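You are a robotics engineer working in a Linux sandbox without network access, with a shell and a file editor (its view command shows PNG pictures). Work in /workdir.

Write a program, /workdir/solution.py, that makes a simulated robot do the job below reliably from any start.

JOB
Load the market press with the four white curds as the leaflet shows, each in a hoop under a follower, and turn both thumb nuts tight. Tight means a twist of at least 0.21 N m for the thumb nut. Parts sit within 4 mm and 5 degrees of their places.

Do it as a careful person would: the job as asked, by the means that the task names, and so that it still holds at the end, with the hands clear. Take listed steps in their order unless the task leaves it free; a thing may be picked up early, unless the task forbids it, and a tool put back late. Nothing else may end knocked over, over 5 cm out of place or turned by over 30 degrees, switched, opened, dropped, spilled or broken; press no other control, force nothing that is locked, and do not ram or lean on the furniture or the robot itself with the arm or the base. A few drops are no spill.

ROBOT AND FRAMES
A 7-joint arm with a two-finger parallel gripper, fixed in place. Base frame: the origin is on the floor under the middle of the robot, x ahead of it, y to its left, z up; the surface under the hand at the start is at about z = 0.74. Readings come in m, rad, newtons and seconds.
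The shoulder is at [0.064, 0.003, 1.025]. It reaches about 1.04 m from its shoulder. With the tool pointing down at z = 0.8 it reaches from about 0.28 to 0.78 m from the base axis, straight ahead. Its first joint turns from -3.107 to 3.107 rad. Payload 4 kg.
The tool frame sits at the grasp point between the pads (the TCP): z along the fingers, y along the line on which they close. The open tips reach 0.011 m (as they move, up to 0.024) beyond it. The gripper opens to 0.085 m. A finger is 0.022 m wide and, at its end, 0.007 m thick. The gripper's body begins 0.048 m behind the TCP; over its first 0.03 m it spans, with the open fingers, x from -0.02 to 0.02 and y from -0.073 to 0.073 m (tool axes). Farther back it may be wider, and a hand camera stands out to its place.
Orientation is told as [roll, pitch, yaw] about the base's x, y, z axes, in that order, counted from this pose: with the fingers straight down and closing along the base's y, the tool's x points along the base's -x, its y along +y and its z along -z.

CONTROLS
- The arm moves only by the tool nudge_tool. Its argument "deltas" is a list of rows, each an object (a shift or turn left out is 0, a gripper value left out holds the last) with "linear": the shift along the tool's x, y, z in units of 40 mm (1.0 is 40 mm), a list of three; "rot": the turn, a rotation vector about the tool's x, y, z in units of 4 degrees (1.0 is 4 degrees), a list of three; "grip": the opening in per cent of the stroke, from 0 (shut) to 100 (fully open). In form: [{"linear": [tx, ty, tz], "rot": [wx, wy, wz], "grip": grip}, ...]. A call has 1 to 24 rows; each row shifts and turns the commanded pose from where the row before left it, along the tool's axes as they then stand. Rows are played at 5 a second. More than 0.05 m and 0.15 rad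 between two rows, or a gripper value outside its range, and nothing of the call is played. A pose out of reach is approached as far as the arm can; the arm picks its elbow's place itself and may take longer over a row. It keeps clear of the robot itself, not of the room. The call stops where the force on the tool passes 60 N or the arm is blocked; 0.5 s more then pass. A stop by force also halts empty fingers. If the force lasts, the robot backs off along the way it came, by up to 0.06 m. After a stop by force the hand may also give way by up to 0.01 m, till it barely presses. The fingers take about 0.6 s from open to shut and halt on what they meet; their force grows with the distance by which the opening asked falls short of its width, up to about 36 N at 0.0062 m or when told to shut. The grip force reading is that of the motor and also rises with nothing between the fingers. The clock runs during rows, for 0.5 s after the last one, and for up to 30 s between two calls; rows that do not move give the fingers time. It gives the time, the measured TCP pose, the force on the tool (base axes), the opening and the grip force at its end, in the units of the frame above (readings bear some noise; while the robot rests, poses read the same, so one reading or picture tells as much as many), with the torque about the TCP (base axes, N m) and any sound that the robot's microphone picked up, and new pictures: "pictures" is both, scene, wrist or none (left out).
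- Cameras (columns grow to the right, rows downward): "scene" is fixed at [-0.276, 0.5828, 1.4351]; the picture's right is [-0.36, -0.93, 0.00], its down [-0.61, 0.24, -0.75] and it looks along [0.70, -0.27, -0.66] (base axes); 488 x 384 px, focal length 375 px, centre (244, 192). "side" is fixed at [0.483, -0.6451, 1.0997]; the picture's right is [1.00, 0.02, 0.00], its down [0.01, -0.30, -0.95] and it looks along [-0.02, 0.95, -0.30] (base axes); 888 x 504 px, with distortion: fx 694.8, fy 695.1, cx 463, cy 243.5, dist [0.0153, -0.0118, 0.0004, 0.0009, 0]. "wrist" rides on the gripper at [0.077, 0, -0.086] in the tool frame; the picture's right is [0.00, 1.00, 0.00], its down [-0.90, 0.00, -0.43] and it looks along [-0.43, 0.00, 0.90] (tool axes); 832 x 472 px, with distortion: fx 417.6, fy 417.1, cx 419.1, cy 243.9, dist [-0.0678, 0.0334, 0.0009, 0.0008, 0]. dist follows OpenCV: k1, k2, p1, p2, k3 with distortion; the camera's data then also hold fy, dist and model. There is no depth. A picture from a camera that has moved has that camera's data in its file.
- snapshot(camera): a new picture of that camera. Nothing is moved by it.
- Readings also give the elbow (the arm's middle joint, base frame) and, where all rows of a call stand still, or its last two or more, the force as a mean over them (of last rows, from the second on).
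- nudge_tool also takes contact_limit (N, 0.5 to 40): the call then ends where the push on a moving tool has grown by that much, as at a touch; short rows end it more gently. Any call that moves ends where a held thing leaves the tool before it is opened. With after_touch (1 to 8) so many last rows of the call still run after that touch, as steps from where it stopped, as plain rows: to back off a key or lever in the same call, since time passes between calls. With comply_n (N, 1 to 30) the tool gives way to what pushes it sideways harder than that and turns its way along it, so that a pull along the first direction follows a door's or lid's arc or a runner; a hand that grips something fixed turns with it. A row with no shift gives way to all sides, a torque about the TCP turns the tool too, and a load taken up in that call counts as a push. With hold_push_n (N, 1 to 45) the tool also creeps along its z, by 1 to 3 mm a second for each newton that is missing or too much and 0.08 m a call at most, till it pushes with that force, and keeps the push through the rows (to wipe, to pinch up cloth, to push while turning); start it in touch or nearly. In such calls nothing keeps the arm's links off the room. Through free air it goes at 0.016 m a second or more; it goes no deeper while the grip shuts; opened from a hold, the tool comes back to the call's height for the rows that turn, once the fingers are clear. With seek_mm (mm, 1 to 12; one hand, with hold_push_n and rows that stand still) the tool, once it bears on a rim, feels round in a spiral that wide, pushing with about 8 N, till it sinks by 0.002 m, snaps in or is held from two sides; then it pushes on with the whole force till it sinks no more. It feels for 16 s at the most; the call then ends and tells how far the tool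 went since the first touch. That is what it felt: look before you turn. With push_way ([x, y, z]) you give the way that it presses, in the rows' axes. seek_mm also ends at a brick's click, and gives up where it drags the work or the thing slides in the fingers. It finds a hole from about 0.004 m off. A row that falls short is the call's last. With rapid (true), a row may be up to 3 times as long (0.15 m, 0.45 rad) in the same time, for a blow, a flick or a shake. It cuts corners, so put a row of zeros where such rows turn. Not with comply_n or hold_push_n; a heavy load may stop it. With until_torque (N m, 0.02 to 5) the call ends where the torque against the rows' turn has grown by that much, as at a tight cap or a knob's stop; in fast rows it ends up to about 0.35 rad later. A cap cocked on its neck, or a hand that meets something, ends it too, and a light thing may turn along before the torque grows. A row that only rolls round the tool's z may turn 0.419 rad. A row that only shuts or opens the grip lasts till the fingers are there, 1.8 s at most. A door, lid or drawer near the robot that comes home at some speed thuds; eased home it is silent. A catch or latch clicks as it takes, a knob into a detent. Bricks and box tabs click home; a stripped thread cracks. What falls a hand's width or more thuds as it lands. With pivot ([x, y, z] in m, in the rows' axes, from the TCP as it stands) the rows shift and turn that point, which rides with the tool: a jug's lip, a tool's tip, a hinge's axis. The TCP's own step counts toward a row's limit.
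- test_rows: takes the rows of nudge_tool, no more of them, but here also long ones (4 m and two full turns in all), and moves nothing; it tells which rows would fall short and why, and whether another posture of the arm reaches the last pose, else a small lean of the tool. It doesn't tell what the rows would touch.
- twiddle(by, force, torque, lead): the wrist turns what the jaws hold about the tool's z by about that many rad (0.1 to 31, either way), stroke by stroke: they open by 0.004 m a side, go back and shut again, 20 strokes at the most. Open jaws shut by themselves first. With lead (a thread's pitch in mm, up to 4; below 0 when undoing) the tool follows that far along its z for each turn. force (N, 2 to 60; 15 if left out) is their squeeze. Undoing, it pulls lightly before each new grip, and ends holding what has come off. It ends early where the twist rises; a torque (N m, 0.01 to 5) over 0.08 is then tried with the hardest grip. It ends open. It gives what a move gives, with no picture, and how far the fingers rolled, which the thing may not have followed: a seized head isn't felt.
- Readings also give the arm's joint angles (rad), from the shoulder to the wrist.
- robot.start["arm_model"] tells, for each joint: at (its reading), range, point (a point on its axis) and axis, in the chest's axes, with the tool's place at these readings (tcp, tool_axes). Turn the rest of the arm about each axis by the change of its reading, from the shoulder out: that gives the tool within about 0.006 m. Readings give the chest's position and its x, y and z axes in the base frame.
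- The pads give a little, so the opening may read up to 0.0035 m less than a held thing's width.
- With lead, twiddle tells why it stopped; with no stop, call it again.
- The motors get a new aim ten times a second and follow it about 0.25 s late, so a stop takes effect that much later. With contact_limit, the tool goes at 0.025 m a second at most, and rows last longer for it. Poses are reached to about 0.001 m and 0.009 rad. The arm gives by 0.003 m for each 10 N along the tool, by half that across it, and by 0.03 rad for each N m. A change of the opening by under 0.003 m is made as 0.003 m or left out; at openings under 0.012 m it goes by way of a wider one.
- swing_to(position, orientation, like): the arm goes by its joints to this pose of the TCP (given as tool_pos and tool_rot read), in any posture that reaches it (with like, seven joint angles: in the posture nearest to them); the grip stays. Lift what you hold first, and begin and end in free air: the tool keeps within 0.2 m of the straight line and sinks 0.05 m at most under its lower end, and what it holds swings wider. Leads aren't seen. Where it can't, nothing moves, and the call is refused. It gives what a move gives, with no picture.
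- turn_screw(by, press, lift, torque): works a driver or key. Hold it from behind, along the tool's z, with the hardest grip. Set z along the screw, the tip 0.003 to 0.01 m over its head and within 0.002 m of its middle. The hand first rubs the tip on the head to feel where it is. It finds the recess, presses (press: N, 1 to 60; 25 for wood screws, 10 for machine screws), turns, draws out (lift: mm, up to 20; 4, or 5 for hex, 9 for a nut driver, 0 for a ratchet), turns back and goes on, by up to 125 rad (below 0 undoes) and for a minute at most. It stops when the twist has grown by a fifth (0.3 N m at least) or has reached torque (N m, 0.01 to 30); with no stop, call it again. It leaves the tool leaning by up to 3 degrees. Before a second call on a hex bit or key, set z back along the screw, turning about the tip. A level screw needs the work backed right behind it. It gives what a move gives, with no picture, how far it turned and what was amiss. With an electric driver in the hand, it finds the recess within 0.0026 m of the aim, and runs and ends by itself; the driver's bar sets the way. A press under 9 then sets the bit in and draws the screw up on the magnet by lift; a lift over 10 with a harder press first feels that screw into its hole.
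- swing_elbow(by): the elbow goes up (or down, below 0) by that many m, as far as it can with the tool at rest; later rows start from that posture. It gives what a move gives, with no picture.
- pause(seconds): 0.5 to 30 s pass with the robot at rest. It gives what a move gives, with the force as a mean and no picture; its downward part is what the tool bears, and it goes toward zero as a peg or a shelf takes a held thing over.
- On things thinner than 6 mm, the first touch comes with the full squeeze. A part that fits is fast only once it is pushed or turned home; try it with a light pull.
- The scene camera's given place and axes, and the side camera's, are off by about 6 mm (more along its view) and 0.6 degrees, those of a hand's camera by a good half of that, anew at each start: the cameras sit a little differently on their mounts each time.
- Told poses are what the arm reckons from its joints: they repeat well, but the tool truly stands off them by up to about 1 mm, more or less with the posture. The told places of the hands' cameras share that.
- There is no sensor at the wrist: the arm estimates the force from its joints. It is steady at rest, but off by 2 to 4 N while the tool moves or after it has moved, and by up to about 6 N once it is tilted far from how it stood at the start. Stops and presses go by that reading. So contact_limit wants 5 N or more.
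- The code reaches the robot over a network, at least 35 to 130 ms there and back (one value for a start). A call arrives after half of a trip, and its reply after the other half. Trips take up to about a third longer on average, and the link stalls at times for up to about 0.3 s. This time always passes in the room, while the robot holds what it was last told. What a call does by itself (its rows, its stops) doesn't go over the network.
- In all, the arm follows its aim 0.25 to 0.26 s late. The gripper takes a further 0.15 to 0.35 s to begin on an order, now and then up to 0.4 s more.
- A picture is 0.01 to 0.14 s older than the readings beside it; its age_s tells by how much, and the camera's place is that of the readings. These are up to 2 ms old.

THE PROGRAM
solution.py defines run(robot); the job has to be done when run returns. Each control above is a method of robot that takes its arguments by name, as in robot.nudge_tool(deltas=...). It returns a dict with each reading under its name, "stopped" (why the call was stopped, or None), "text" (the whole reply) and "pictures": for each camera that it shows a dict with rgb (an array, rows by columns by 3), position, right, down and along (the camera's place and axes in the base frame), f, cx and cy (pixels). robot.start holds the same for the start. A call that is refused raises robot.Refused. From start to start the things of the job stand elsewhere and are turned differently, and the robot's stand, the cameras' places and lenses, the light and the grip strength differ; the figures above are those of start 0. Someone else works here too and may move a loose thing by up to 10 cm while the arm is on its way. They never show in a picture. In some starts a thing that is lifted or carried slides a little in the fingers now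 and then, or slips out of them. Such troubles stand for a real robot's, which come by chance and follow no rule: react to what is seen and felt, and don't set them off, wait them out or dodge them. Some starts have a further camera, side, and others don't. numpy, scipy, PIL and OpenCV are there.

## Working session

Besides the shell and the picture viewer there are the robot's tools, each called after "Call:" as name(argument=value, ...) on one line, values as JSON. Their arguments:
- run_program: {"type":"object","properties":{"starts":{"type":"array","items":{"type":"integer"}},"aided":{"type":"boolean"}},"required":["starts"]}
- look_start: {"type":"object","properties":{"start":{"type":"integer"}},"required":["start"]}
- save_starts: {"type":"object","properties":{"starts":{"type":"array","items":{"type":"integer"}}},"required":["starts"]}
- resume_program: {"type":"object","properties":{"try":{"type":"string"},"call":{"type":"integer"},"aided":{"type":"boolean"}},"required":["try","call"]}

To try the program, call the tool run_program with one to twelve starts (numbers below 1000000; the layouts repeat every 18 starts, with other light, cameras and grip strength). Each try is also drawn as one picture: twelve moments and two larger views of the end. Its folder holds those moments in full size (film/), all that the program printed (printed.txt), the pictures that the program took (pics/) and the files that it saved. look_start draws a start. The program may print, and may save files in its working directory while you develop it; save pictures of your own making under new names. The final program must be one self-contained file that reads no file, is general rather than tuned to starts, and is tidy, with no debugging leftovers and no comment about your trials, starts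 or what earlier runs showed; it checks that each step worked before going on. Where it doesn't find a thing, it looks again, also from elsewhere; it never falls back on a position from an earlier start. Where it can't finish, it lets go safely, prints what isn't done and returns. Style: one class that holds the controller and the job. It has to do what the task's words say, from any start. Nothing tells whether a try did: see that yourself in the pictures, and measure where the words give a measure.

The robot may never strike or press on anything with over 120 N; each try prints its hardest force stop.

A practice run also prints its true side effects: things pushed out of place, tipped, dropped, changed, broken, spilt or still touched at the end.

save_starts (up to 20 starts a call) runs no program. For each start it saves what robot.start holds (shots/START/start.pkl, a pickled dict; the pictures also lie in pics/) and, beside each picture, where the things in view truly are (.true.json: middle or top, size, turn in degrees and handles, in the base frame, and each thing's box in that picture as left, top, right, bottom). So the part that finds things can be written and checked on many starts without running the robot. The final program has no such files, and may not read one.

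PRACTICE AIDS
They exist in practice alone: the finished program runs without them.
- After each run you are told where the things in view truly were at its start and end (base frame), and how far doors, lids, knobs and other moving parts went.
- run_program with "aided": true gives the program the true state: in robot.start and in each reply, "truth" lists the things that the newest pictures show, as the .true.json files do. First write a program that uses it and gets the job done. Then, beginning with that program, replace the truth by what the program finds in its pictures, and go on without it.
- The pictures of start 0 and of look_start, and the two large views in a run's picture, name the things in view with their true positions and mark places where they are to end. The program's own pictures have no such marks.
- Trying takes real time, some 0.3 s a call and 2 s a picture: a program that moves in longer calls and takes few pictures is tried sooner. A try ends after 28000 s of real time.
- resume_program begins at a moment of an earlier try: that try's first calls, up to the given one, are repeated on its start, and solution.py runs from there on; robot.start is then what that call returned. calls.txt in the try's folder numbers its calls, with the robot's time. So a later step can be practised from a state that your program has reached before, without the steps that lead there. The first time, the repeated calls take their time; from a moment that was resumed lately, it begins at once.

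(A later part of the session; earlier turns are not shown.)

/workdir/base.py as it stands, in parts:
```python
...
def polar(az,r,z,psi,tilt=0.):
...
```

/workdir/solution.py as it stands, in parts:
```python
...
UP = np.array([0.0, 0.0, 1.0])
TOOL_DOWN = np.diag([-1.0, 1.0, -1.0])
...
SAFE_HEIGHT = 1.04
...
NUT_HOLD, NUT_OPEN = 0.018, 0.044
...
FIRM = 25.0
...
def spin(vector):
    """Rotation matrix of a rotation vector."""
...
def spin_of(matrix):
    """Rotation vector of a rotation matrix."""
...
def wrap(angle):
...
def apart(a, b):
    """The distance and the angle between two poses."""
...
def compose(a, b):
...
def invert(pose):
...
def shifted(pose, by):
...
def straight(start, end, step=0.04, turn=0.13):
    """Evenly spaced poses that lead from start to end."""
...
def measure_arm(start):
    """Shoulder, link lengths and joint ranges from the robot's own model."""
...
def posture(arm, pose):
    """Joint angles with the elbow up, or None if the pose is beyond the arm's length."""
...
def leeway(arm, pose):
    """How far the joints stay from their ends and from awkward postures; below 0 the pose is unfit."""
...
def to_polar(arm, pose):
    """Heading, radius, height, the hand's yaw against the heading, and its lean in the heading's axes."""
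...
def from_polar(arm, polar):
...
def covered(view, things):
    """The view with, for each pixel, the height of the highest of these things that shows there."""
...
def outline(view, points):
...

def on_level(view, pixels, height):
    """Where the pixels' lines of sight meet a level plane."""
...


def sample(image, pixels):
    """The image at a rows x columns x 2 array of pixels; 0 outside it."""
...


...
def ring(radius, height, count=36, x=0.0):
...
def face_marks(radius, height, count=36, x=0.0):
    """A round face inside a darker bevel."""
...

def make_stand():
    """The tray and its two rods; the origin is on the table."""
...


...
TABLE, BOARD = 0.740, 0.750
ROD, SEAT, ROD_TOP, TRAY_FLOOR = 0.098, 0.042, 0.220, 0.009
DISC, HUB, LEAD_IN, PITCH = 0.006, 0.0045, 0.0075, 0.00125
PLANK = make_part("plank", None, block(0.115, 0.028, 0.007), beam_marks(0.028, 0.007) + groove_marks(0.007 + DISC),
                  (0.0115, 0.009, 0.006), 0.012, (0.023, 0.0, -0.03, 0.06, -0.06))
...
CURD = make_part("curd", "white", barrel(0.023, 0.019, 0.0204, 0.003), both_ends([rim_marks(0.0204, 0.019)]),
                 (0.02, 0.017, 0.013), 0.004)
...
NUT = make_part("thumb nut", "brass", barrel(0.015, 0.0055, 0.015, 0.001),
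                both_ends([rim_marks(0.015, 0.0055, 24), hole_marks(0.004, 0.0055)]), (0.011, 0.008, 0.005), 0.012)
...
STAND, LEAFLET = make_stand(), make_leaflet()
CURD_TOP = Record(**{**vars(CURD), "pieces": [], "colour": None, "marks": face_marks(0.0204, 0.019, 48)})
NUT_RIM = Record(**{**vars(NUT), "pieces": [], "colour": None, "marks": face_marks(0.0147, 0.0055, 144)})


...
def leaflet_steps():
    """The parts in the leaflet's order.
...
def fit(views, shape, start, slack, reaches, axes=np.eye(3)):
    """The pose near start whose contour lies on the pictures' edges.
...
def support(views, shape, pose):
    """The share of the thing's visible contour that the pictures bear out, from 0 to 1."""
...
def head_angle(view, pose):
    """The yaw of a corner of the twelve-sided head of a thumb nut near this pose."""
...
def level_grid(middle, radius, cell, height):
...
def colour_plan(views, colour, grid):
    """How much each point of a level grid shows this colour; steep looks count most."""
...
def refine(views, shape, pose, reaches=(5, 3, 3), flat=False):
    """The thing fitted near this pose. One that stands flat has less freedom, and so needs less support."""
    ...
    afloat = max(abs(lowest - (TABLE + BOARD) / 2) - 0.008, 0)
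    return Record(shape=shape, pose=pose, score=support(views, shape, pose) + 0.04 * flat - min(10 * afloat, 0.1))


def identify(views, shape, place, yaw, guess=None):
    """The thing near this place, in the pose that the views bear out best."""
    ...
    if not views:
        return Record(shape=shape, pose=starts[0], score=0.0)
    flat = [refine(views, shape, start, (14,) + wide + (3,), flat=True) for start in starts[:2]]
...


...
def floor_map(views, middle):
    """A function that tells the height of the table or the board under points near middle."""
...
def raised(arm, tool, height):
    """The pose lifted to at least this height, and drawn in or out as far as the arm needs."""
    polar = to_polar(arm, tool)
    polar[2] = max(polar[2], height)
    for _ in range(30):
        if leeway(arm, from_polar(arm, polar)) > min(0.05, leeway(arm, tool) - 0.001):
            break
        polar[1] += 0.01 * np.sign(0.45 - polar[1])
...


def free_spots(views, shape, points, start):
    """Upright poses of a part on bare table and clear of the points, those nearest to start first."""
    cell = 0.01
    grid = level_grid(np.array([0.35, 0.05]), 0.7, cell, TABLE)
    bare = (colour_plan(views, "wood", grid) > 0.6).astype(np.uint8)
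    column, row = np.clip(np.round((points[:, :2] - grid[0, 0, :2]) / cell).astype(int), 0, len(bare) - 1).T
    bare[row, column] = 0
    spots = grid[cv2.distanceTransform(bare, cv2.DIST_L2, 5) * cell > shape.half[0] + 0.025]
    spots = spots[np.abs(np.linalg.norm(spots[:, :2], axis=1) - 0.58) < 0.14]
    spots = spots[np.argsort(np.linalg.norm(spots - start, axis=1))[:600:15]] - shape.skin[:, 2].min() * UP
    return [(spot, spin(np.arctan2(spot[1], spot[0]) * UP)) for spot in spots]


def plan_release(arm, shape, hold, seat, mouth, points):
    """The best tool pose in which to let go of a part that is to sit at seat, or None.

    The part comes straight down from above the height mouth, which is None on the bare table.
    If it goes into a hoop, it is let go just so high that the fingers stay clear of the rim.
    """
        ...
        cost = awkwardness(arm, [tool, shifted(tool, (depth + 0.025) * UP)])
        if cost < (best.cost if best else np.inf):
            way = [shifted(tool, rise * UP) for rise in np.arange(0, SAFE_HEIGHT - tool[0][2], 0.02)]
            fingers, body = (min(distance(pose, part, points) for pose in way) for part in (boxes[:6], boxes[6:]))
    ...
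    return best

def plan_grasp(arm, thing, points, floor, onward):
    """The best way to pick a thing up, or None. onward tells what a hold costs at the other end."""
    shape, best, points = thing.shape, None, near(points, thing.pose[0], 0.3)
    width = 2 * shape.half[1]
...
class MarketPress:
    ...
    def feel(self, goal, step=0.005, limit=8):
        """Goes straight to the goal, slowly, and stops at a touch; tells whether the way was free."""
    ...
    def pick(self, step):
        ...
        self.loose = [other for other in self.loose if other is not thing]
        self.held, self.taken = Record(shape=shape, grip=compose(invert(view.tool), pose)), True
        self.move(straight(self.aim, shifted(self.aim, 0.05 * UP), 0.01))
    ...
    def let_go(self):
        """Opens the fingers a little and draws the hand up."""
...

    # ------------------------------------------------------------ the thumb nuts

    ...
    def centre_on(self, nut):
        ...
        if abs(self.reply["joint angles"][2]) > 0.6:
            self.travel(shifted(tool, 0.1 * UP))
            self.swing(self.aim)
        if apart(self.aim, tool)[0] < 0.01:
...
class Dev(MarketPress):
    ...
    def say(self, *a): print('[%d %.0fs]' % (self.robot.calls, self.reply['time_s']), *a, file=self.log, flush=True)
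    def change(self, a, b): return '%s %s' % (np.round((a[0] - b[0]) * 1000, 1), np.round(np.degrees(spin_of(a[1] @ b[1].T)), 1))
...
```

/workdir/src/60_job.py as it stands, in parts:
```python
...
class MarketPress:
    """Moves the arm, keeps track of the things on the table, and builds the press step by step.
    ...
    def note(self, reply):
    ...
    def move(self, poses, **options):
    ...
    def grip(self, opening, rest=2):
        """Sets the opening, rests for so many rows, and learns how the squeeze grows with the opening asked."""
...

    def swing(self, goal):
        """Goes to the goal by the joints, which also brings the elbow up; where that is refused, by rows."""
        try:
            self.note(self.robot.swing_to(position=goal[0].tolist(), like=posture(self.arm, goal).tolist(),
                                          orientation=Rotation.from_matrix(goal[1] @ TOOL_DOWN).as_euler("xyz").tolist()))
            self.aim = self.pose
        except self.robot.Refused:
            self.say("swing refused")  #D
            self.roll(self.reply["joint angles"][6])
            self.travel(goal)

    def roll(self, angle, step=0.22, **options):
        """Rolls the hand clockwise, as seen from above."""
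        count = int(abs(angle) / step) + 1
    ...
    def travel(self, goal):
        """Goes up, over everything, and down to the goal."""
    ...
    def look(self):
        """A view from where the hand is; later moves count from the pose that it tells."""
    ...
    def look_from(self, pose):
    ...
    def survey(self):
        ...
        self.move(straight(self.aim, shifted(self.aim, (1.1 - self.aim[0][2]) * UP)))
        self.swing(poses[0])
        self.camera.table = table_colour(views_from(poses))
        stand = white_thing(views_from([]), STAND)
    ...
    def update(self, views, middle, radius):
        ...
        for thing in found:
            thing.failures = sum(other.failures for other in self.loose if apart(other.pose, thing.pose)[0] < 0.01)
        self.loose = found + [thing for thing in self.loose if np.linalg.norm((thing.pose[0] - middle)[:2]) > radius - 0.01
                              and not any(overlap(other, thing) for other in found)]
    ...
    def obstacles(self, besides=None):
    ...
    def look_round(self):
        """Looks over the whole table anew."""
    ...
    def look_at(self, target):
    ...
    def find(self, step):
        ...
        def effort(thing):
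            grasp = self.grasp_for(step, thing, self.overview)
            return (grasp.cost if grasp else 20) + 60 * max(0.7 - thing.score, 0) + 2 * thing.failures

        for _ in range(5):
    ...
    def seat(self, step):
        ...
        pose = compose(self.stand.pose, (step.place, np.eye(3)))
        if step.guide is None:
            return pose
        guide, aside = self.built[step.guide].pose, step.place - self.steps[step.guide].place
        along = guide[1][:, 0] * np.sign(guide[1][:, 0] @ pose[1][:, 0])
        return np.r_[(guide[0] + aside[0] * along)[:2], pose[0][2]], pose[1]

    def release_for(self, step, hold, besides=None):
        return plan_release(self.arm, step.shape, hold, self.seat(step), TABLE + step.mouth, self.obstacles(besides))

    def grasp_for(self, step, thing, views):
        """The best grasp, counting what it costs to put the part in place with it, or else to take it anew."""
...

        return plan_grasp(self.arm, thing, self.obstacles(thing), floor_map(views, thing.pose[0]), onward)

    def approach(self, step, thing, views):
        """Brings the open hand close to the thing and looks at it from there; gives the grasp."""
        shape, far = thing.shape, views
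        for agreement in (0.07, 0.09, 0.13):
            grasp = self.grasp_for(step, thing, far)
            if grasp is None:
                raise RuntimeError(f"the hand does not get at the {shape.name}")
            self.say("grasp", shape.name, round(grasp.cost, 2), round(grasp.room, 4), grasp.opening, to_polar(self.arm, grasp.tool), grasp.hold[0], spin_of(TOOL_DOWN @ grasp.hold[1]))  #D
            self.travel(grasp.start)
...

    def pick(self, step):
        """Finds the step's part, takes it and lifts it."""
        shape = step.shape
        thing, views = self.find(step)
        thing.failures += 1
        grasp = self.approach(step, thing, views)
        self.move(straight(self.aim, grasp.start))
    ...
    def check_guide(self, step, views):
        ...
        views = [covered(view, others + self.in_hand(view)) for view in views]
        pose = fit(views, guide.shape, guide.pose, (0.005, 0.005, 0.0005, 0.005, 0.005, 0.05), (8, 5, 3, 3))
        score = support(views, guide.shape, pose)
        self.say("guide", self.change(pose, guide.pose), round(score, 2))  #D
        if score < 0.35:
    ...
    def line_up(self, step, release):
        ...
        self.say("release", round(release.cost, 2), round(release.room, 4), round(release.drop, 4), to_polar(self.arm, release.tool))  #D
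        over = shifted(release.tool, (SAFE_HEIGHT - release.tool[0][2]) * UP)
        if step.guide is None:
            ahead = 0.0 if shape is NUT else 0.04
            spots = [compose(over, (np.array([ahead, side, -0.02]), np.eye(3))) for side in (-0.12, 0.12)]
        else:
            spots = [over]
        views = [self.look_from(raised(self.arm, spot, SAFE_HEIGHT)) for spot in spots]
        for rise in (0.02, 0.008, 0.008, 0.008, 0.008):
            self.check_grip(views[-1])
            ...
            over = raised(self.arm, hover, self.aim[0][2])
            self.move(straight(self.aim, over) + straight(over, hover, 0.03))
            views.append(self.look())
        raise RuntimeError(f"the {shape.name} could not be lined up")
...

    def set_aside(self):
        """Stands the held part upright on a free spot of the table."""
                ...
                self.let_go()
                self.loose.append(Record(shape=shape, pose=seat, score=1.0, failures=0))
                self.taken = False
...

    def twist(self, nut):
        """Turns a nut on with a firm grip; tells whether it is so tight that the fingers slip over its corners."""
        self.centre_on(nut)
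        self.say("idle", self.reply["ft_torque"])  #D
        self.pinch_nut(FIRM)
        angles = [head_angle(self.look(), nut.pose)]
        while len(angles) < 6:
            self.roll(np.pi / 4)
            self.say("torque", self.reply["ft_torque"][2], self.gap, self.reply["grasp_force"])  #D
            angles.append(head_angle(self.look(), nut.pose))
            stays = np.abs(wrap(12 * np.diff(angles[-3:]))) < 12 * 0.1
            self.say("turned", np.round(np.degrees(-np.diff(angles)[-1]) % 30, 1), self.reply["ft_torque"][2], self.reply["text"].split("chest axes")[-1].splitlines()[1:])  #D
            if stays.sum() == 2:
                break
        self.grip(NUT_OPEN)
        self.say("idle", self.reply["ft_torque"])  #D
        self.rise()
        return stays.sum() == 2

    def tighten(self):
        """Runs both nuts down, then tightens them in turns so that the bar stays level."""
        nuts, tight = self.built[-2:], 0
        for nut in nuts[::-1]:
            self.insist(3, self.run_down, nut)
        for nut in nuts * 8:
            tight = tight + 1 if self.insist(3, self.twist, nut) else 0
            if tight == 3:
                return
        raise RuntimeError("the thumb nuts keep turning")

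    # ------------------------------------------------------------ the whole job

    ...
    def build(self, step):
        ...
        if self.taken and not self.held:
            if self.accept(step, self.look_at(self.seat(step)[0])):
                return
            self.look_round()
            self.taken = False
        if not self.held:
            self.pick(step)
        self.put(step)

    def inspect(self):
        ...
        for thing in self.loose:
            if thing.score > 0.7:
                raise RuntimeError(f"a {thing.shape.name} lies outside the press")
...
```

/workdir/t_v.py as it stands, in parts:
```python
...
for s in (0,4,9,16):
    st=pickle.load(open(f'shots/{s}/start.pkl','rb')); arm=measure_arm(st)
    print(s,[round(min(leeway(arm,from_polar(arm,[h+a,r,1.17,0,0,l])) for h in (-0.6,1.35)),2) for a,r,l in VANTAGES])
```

```bash
cd /workdir && cp -r src src_bak_0850 && cat > ed.py <<'E'
def sub(path, old, new):
    s=open(path).read(); assert s.count(old)==1,(path,old,s.count(old))
    open(path,'w').write(s.replace(old,new))
def between(path, a, b, new):
    s=open(path).read(); assert s.count(a)==1,(a,s.count(a)); i=s.index(a); j=s.index(b,i) if b else len(s)
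    open(path,'w').write(s[:i]+new+s[j:])
H,G,V,S,F,P,J=('src/'+n+'.py' for n in '00_head 10_geom 20_view 30_shapes 40_fit 50_plan 60_job'.split())
E
python3 - <<'E'
from ed import *
sub(P,'''    polar = to_polar(arm, tool)
    polar[2] = max(polar[2], height)
    for _ in range(30):
        if leeway(arm, from_polar(arm, polar)) > min(0.05, leeway(arm, tool) - 0.001):
''','''    polar, before = to_polar(arm, tool), leeway(arm, tool)
    polar[2] = max(polar[2], height)
    for _ in range(30):
        if leeway(arm, from_polar(arm, polar)) > (min(0.05, before - 0.001) if before > 0 else 0.05):
''')
between(P,'def free_spots(','def plan_release(','''def free_spots(views, shape, points, start):
    """Upright poses of a part on bare table and clear of the points, those nearest to start first."""
    cell, found = 0.01, []
    grid = level_grid(np.array([0.35, 0.05]), 0.7, cell, TABLE)
    bare = (colour_plan(views, "wood", grid) > 0.6).astype(np.uint8)
    column, row = np.clip(np.round((points[:, :2] - grid[0, 0, :2]) / cell).astype(int), 0, len(bare) - 1).T
    bare[row, column] = 0
    room = cv2.distanceTransform(bare, cv2.DIST_L2, 5) * cell
    spots = grid[np.abs(np.linalg.norm(grid[..., :2], axis=-1) - 0.56) < 0.16] - shape.skin[:, 2].min() * UP
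    for yaw in np.arange(1 if shape.is_round else 12) * np.pi / 12:
        rot = spin(yaw * UP)
        spine = np.outer(np.linspace(-1, 1, 9), rot[:, 0]) * (shape.half[0] - shape.half[1])
        clear = sample(room, (spots[:, None] + spine - grid[0, 0])[..., :2] / cell).min(axis=1) > shape.half[1] + 0.025
        found += [(spot, rot) for spot in spots[clear]]
    return sorted(found, key=lambda pose: np.linalg.norm(pose[0] - start))[::len(found) // 60 + 1]


''')
sub(P,'''def plan_grasp(arm, thing, points, floor, onward):
    """The best way to pick a thing up, or None. onward tells what a hold costs at the other end."""
''','''def plan_grasp(arm, thing, points, floor, onward, failed):
    """The best way to pick a thing up, or None.

    onward tells what a hold costs at the other end. A hand turned as in one of the failed poses costs more.
    """
''')
sub(P,'''            if cost < (best.cost if best else np.inf):
                options +=''','''            cost += 0.4 * sum(np.trace(tool[1].T @ other[1]) > 2.8 for other in failed)
            if cost < (best.cost if best else np.inf):
                options +=''')
sub(S,'''CURD_TOP = Record(**{**vars(CURD), "pieces": [], "colour": None, "marks": face_marks(0.0204, 0.019, 48)})
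NUT_RIM = Record(**{**vars(NUT), "pieces": [], "colour": None, "marks": face_marks(0.0147, 0.0055, 144)})
''','''PLANK_TOP = top_of(PLANK, [PLANK.marks] + [face_marks(0.022, 0.007 + DISC, 60, x) for x in (-SEAT, SEAT)])
CURD_TOP = top_of(CURD, [face_marks(0.0204, 0.019, 48)])
NUT_RIM = top_of(NUT, [face_marks(0.0147, 0.0055, 144)])
''')
sub(S,'''def make_stand():''','''def top_of(part, edges):
    """A part that is known by these edges on its top alone, not by its outline."""
    return Record(**{**vars(part), "pieces": [], "colour": None, "marks": np.concatenate(edges)})


def make_stand():''')
between(V,'def on_level(','def sample(','')
sub(F,'''    return Record(shape=shape, pose=pose, score=support(views, shape, pose) + 0.04 * flat - min(10 * afloat, 0.1))
''','''    score = support(views, shape, pose) + 0.04 * flat - min(10 * afloat, 0.1)
    return Record(shape=shape, pose=pose, score=score, tried=[])
''')
sub(F,'Record(shape=shape, pose=starts[0], score=0.0)','Record(shape=shape, pose=starts[0], score=0.0, tried=[])')
between(J,'    def swing(self','    def roll(','''    def swing(self, goal):
        """Goes to the goal by the joints, which also brings the elbow up; tells whether there was a way."""
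        turn = Rotation.from_matrix(goal[1] @ TOOL_DOWN).as_euler("xyz")
        try:
            self.note(self.robot.swing_to(position=goal[0].tolist(), orientation=turn.tolist(),
                                          like=posture(self.arm, goal).tolist()))
        except self.robot.Refused:
            self.say("swing refused")  #D
            return False
        self.aim = self.pose
        return True

''')
sub(J,'''        self.swing(poses[0])
        self.camera.table''','''        if not any(self.swing(pose) for pose in poses):
            self.roll(self.reply["joint angles"][6])
        self.camera.table''')
sub(J,'''            thing.failures = sum(other.failures for other in self.loose if apart(other.pose, thing.pose)[0] < 0.01)
''','''            thing.tried = sum((other.tried for other in self.loose if apart(other.pose, thing.pose)[0] < 0.01), [])
''')
sub(J,'''            grasp = self.grasp_for(step, thing, self.overview)
            return (grasp.cost if grasp else 20) + 60 * max(0.7 - thing.score, 0) + 2 * thing.failures
''','''            grasp = self.grasp_for(step, thing, self.overview, thing.tried)
            return (grasp.cost if grasp else 20) + 60 * max(0.7 - thing.score, 0) + 2 * len(thing.tried)
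''')
sub(J,'def grasp_for(self, step, thing, views):','def grasp_for(self, step, thing, views, failed):')
sub(J,'floor_map(views, thing.pose[0]), onward)','floor_map(views, thing.pose[0]), onward, failed)')
sub(J,'''        shape, far = thing.shape, views
''','''        shape, far, failed = thing.shape, views, thing.tried
''')
sub(J,'''            grasp = self.grasp_for(step, thing, far)
            if grasp is None:
                raise RuntimeError(f"the hand does not get at the {shape.name}")
''','''            grasp = self.grasp_for(step, thing, far, failed)
            if grasp is None:
                raise RuntimeError(f"the hand does not get at the {shape.name}")
            thing.tried = failed + [grasp.tool]
''')
sub(J,'''    def pick(self, step):
        """Finds the step's part, takes it and lifts it."""
        shape = step.shape
        thing, views = self.find(step)
        thing.failures += 1
''','''    def pick(self, step, thing, views):
        """Takes the thing, which the views show, and lifts it."""
        shape = step.shape
''')
sub(J,'score=1.0, failures=0)','score=1.0, tried=[])')
sub(J,'''        pose = fit(views, guide.shape, guide.pose, (0.005, 0.005, 0.0005, 0.005, 0.005, 0.05), (8, 5, 3, 3))
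        score = support(views, guide.shape, pose)
''','''        model = PLANK_TOP if guide.shape is PLANK else guide.shape
        pose = fit(views, model, guide.pose, (0.003, 0.003, 0.0003, 0.003, 0.003, 0.015), (8, 5, 3, 3))
        score = support(views, model, pose)
''')
sub(J,'''        over = shifted(release.tool, (SAFE_HEIGHT - release.tool[0][2]) * UP)
        if step.guide is None:
            ahead = 0.0 if shape is NUT else 0.04
            spots = [compose(over, (np.array([ahead, side, -0.02]), np.eye(3))) for side in (-0.12, 0.12)]
        else:
            spots = [over]
        views = [self.look_from(raised(self.arm, spot, SAFE_HEIGHT)) for spot in spots]
''','''        if step.guide is None:
            over, ahead = shifted(release.tool, (SAFE_HEIGHT - release.tool[0][2]) * UP), 0.0 if shape is NUT else 0.04
            spots = [compose(over, (np.array([ahead, side, -0.02]), np.eye(3))) for side in (-0.12, 0.12)]
            views = [self.look_from(raised(self.arm, spot, SAFE_HEIGHT)) for spot in spots]
        else:
            views = self.look_at(self.seat(step)[0])
''')
sub(J,'''            self.move(straight(self.aim, over) + straight(over, hover, 0.03))
''','''            if rise > 0.01:
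                self.travel(over)
            self.move(straight(self.aim, over) + straight(over, hover, 0.03))
''')
sub(J,'''    def set_aside(self):''','''    def stray(self, step, views):
        """The step's part if it has come to rest on the press a little off its seat, else None."""
        seat, views = self.seat(step), [covered(view, self.built + [self.stand]) for view in views]
        rises = np.arange(0.003, step.mouth - step.place[2] + step.shape.half[2] + 0.008, 0.008)
        best = max((refine(views, step.shape, shifted(seat, offset), (10, 7, 5, 3, 3))
                    for rise in rises for offset in ring(0.004, rise, 5)), key=lambda thing: thing.score)
        self.say("stray", self.change(best.pose, seat), round(best.score, 2))  #D
        return best if best.score > 0.6 else None

    def set_aside(self):''')
sub(J,'''            if self.accept(step, self.look_at(self.seat(step)[0])):
                return
            self.look_round()
            self.taken = False
        if not self.held:
            self.pick(step)
''','''            views = self.look_at(self.seat(step)[0])
            if self.accept(step, views):
                return
            stray = self.stray(step, views)
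            if stray:
                self.pick(step, stray, views)
            else:
                self.look_round()
                self.taken = False
        if not self.held:
            self.pick(step, *self.find(step))
''')
between(J,'    def twist(self','    # ------------------------------------------------------------ the whole job','''    def twist(self, nut):
        """Turns a nut on with a firm grip, an eighth of a turn at a time; tells for each whether the nut stayed.

        A nut stays only when it is so tight that the fingers slip over its corners, which takes some 0.4 N m.
        """
        self.centre_on(nut)
        self.pinch_nut(FIRM)
        angle, stayed = head_angle(self.look(), nut.pose), []
        while len(stayed) < 5 and stayed[-2:] != [True, True]:
            self.roll(np.pi / 4)
            before, angle = angle, head_angle(self.look(), nut.pose)
            stayed.append(abs(wrap(12 * (angle - before))) < 12 * 0.1)
            self.say("turned", np.round(np.degrees(before - angle) % 30, 1), self.reply["ft_torque"][2], self.gap, self.reply["grasp_force"])  #D
        self.grip(NUT_OPEN)
        self.rise()
        return stayed

    def tighten(self):
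        """Runs both nuts down, then tightens them in turns, so that the bar stays level, until both stay tight."""
        nuts, tight = self.built[-2:], 0
        for nut in nuts[::-1]:
            self.insist(3, self.run_down, nut)
        for nut in nuts * 10:
            stayed = self.insist(3, self.twist, nut)
            tight = tight + 1 if all(stayed[-2:]) else 0
            if tight >= (3 if all(stayed) else 5):
                return
        raise RuntimeError("the thumb nuts keep turning")

''')
sub(J,'if thing.score > 0.7:','if thing.score > 0.8:')
E
cat > chk.py <<'E'
import ast,builtins,re
src=open('/workdir/solution.py').read(); t=ast.parse(src)
names={n.id for n in ast.walk(t) if isinstance(n,ast.Name) and isinstance(n.ctx,ast.Store)}|{a.arg for n in ast.walk(t) if isinstance(n,ast.arguments) for a in n.args+n.kwonlyargs+[x for x in (n.vararg,n.kwarg) if x]}|{n.name for n in ast.walk(t) if isinstance(n,(ast.FunctionDef,ast.ClassDef,ast.ExceptHandler))}|{(a.asname or a.name) for n in ast.walk(t) if isinstance(n,(ast.Import,ast.ImportFrom)) for a in n.names}|set(dir(builtins))
print('undefined',{n.id for n in ast.walk(t) if isinstance(n,ast.Name)}-names)
used={n.id for n in ast.walk(t) if isinstance(n,ast.Name) and isinstance(n.ctx,ast.Load)}|{n.attr for n in ast.walk(t) if isinstance(n,ast.Attribute)}
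print('unused defs',[n.name for n in ast.walk(t) if isinstance(n,ast.FunctionDef) and n.name not in used])
st={n.attr for n in ast.walk(t) if isinstance(n,ast.Attribute) and isinstance(n.ctx,ast.Store)}|{n.name for n in ast.walk(t) if isinstance(n,ast.FunctionDef)}
print('unknown self.',{n.attr for n in ast.walk(t) if isinstance(n,ast.Attribute) and isinstance(n.value,ast.Name) and n.value.id=='self'}-st)
print('long lines',[i+1 for i,l in enumerate(src.splitlines()) if len(l)>122])
E
python3 build.py final && python3 chk.py && grep -n failures solution.py
cat > t_job.py <<'E'
"""offline job built from a saved picture's state"""
from tv import *
exec(''.join(l.replace('  #F','') for l in open('src/60_job.py') if not l.rstrip().endswith('#D') or 'self.say("stray"' in l))
def job_at(run,n,over=False):
    v=pic(run,n); j=MarketPress.__new__(MarketPress); s=int(run.split('start')[1])%18
    j.arm=measure_arm(pickle.load(open(f'shots/{s}/start.pkl','rb'))); j.steps=leaflet_steps(); j.catches=0
    j.built,j.loose,j.stand,j.leaflet,j.held,j.camera,j.aim,j.gap=v.built,v.loose,v.stand,v.leaflet,v.held,v.camera,v.tool,v.gap
    for t in j.loose: t.tried=[]
    j.say=lambda *a: print(*a); j.change=lambda a,b:'%s %s'%(np.round((a[0]-b[0])*1000,1),np.round(np.degrees(spin_of(a[1]@b[1].T)),1))
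    if over: j.overview=[pic(run,k,v.camera) for k in range(8)]
    return j
E
cat > t_sy.py <<'E'
from t_job import *
import re
for run in sorted(glob.glob('runs/022_*')):
    run=run[5:]; L=open(f'runs/{run}/log.txt').read().splitlines(); n=0; mis=False
    for l in L:
        m=re.search(r'\] pic (\d+)',l)
        if m: n=int(m.group(1))
        if 'MISHAP' in l: mis=True
        if '] placed' in l:
            if mis and 'look_at' in ' '.join(pic(run,n).who):
                j=job_at(run,n); st=j.steps[len(j.built)]; V=[pic(run,n-1),pic(run,n)]; t=time.time(); print(run,n,st.shape.name,end=' '); s=j.stray(st,V)
                if s:
                    g=j.grasp_for(st,s,V,[]); print('   grasp',g.cost,g.room,to_polar(j.arm,g.tool), identify(V,st.shape,s.pose[0],0,s.pose).score)
            mis=False
for run,n in (('022_start17',32),('022_start13',30),('022_start4',186),('022_start34',151),('022_start10',135)):
    j=job_at(run,n,True); pts=j.obstacles(); t=time.time(); sp=free_spots(j.overview,j.held.shape,pts,j.aim[0]); k=0
    for k,seat in enumerate(sp):
        r=plan_release(j.arm,j.held.shape,invert(j.held.grip),seat,None,pts)
        if r and r.cost<0.5: break
    print(run,j.held.shape.name,len(sp),k,seat[0],r and r.cost,'%.1fs'%(time.time()-t))
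    st=j.steps[len(j.built)]; r=j.release_for(st,invert(j.held.grip)); over=shifted(r.tool,(SAFE_HEIGHT-r.tool[0][2])*UP)
    print('   spots',[(round(leeway(j.arm,p),2),round(leeway(j.arm,raised(j.arm,p,SAFE_HEIGHT)),2),np.round((raised(j.arm,p,SAFE_HEIGHT)[0]-p[0])*1000)) for p in [compose(over,(np.array([0.04,s,-0.02]),np.eye(3))) for s in (-.12,.12)]])
E
python3 t_sy.py
```

```text
1564 lines
undefined set()
unused defs ['__init__']
unknown self. set()
long lines [310, 677, 1150, 1231, 1253]
022_start13 19 plank stray [ -4.9  -1.7 146.3] [-12.1   5.    0. ] 0.17
022_start14 29 hoop stray [-2.9 -2.3  1.1] [-2.1 -2.9 -0.1] 0.11
022_start15 140 hoop stray [-0.1  0.1  3. ] [-6.4  2.1 -1.6] 0.77
   grasp 0.1977328335882081 0.013247375561883771 [ 0.78  0.45  0.9  -0.47 -0.05  0.11] 0.7688683575748848
022_start17 15 plank stray [ -1.    1.9 186. ] [-0.5  6.5 -0.1] 0.16
022_start17 plank 1 0 [0.34 0.41 0.75] 0.0500871219435037 0.3s
   spots [(np.float64(0.48), np.float64(0.48), array([0., 0., 0.])), (-1.0, np.float64(0.11), array([-31., -25.,   0.]))]
022_start13 plank 45 0 [0.36 0.26 0.75] 0.1034983151080305 0.2s
   spots [(-1.0, np.float64(0.1), array([-20., -22.,   0.])), (np.float64(0.57), np.float64(0.57), array([ 0., -0.,  0.]))]
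022_start4 bar 2 0 [0.55 0.43 0.75] 0.025187620239975055 0.2s
   spots [(np.float64(0.19), np.float64(0.19), array([0., 0., 0.])), (-1.0, np.float64(0.15), array([-30., -27.,   0.]))]
022_start34 curd 57 0 [ 0.51 -0.21  0.76] 0.35485229961107323 0.2s
   spots [(np.float64(0.19), np.float64(0.19), array([0., 0., 0.])), (np.float64(0.38), np.float64(0.38), array([0., 0., 0.]))]
022_start10 hoop 41 0 [0.36 0.5  0.77] 0.08331116449292722 0.3s
   spots [(np.float64(0.8), np.float64(0.8), array([-0., -0.,  0.])), (np.float64(0.58), np.float64(0.58), array([0., 0., 0.]))]
```

```bash
cd /workdir && cat > t_bare.py <<'E'
from t_job import *
ims=[]
for run,n in (('022_start17',32),('022_start4',186),('022_start34',151)):
    j=job_at(run,n,True); grid_=level_grid(np.array([0.35,0.05]),0.7,0.01,TABLE); w=colour_plan(j.overview,'wood',grid_); b=colour_plan(j.overview,'board',grid_)
    im=np.dstack([b*255,w*255,(w>0.6)*255]).astype(np.uint8); p=((j.obstacles()[:,:2]-grid_[0,0,:2])/0.01).round().astype(int).clip(0,139); im[p[:,1],p[:,0]]=(0,0,255)
    ims.append(cv2.resize(im,None,fx=2.6,fy=2.6,interpolation=cv2.INTER_NEAREST))
cv2.imwrite('v/a.png',grid(ims,3))
E
python3 t_bare.py
```

```text
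(no output)
```

View /workdir/v/a.png

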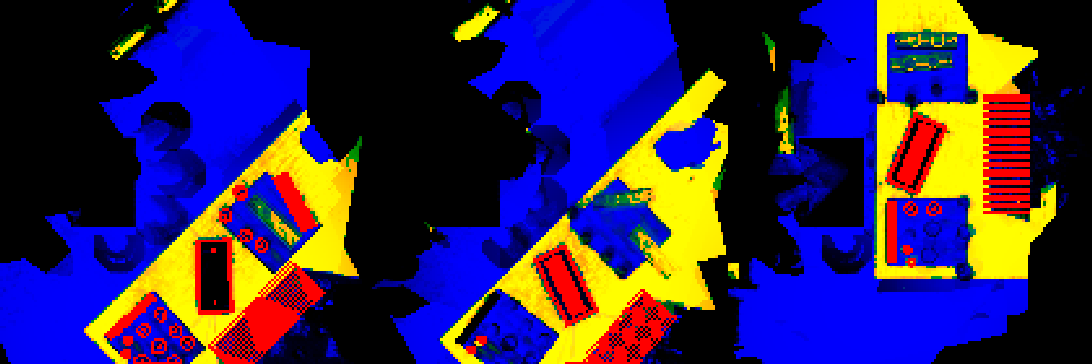

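```bash
cd /workdir && python3 - <<'E'
from ed import *
between(J,'    def set_aside(self):','    # ------------------------------------------------------------ the thumb nuts','''    def set_aside(self):
        """Stands the held part upright on a free spot of the table, or else where it was taken from."""
        shape, points, best = self.held.shape, self.obstacles(), None
        for seat in free_spots(self.overview, shape, points, self.aim[0]) + [self.held.origin]:
            release = plan_release(self.arm, shape, invert(self.held.grip), seat, None, points)
            if release and (best is None or release.cost < best.cost):
                best, place = release, seat
            if best and best.cost < 0.5:
                break
        if best is None:
            raise RuntimeError(f"there is no room to set the {shape.name} down")
        self.travel(shifted(best.tool, 0.04 * UP))
        self.feel(best.tool)
        self.let_go()
        self.loose.append(Record(shape=shape, pose=place, score=1.0, tried=[]))
        self.taken = False

''')
sub(J,'Record(shape=shape, grip=compose(invert(view.tool), pose)), True','Record(shape=shape, grip=compose(invert(view.tool), pose), origin=pose), True')
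sub(J,'''            self.travel(shifted(tool, 0.1 * UP))
''','''            self.travel(raised(self.arm, tool, SAFE_HEIGHT + 0.04))
''')
E
python3 build.py final && python3 chk.py; awk 'length>120{print FILENAME": "FNR": "length}' solution.py | wc -l; python3 build.py dev
```

```text
1567 lines
undefined set()
unused defs ['__init__']
unknown self. set()
long lines [310, 677, 1150, 1231, 1253]
7
1647 lines
```

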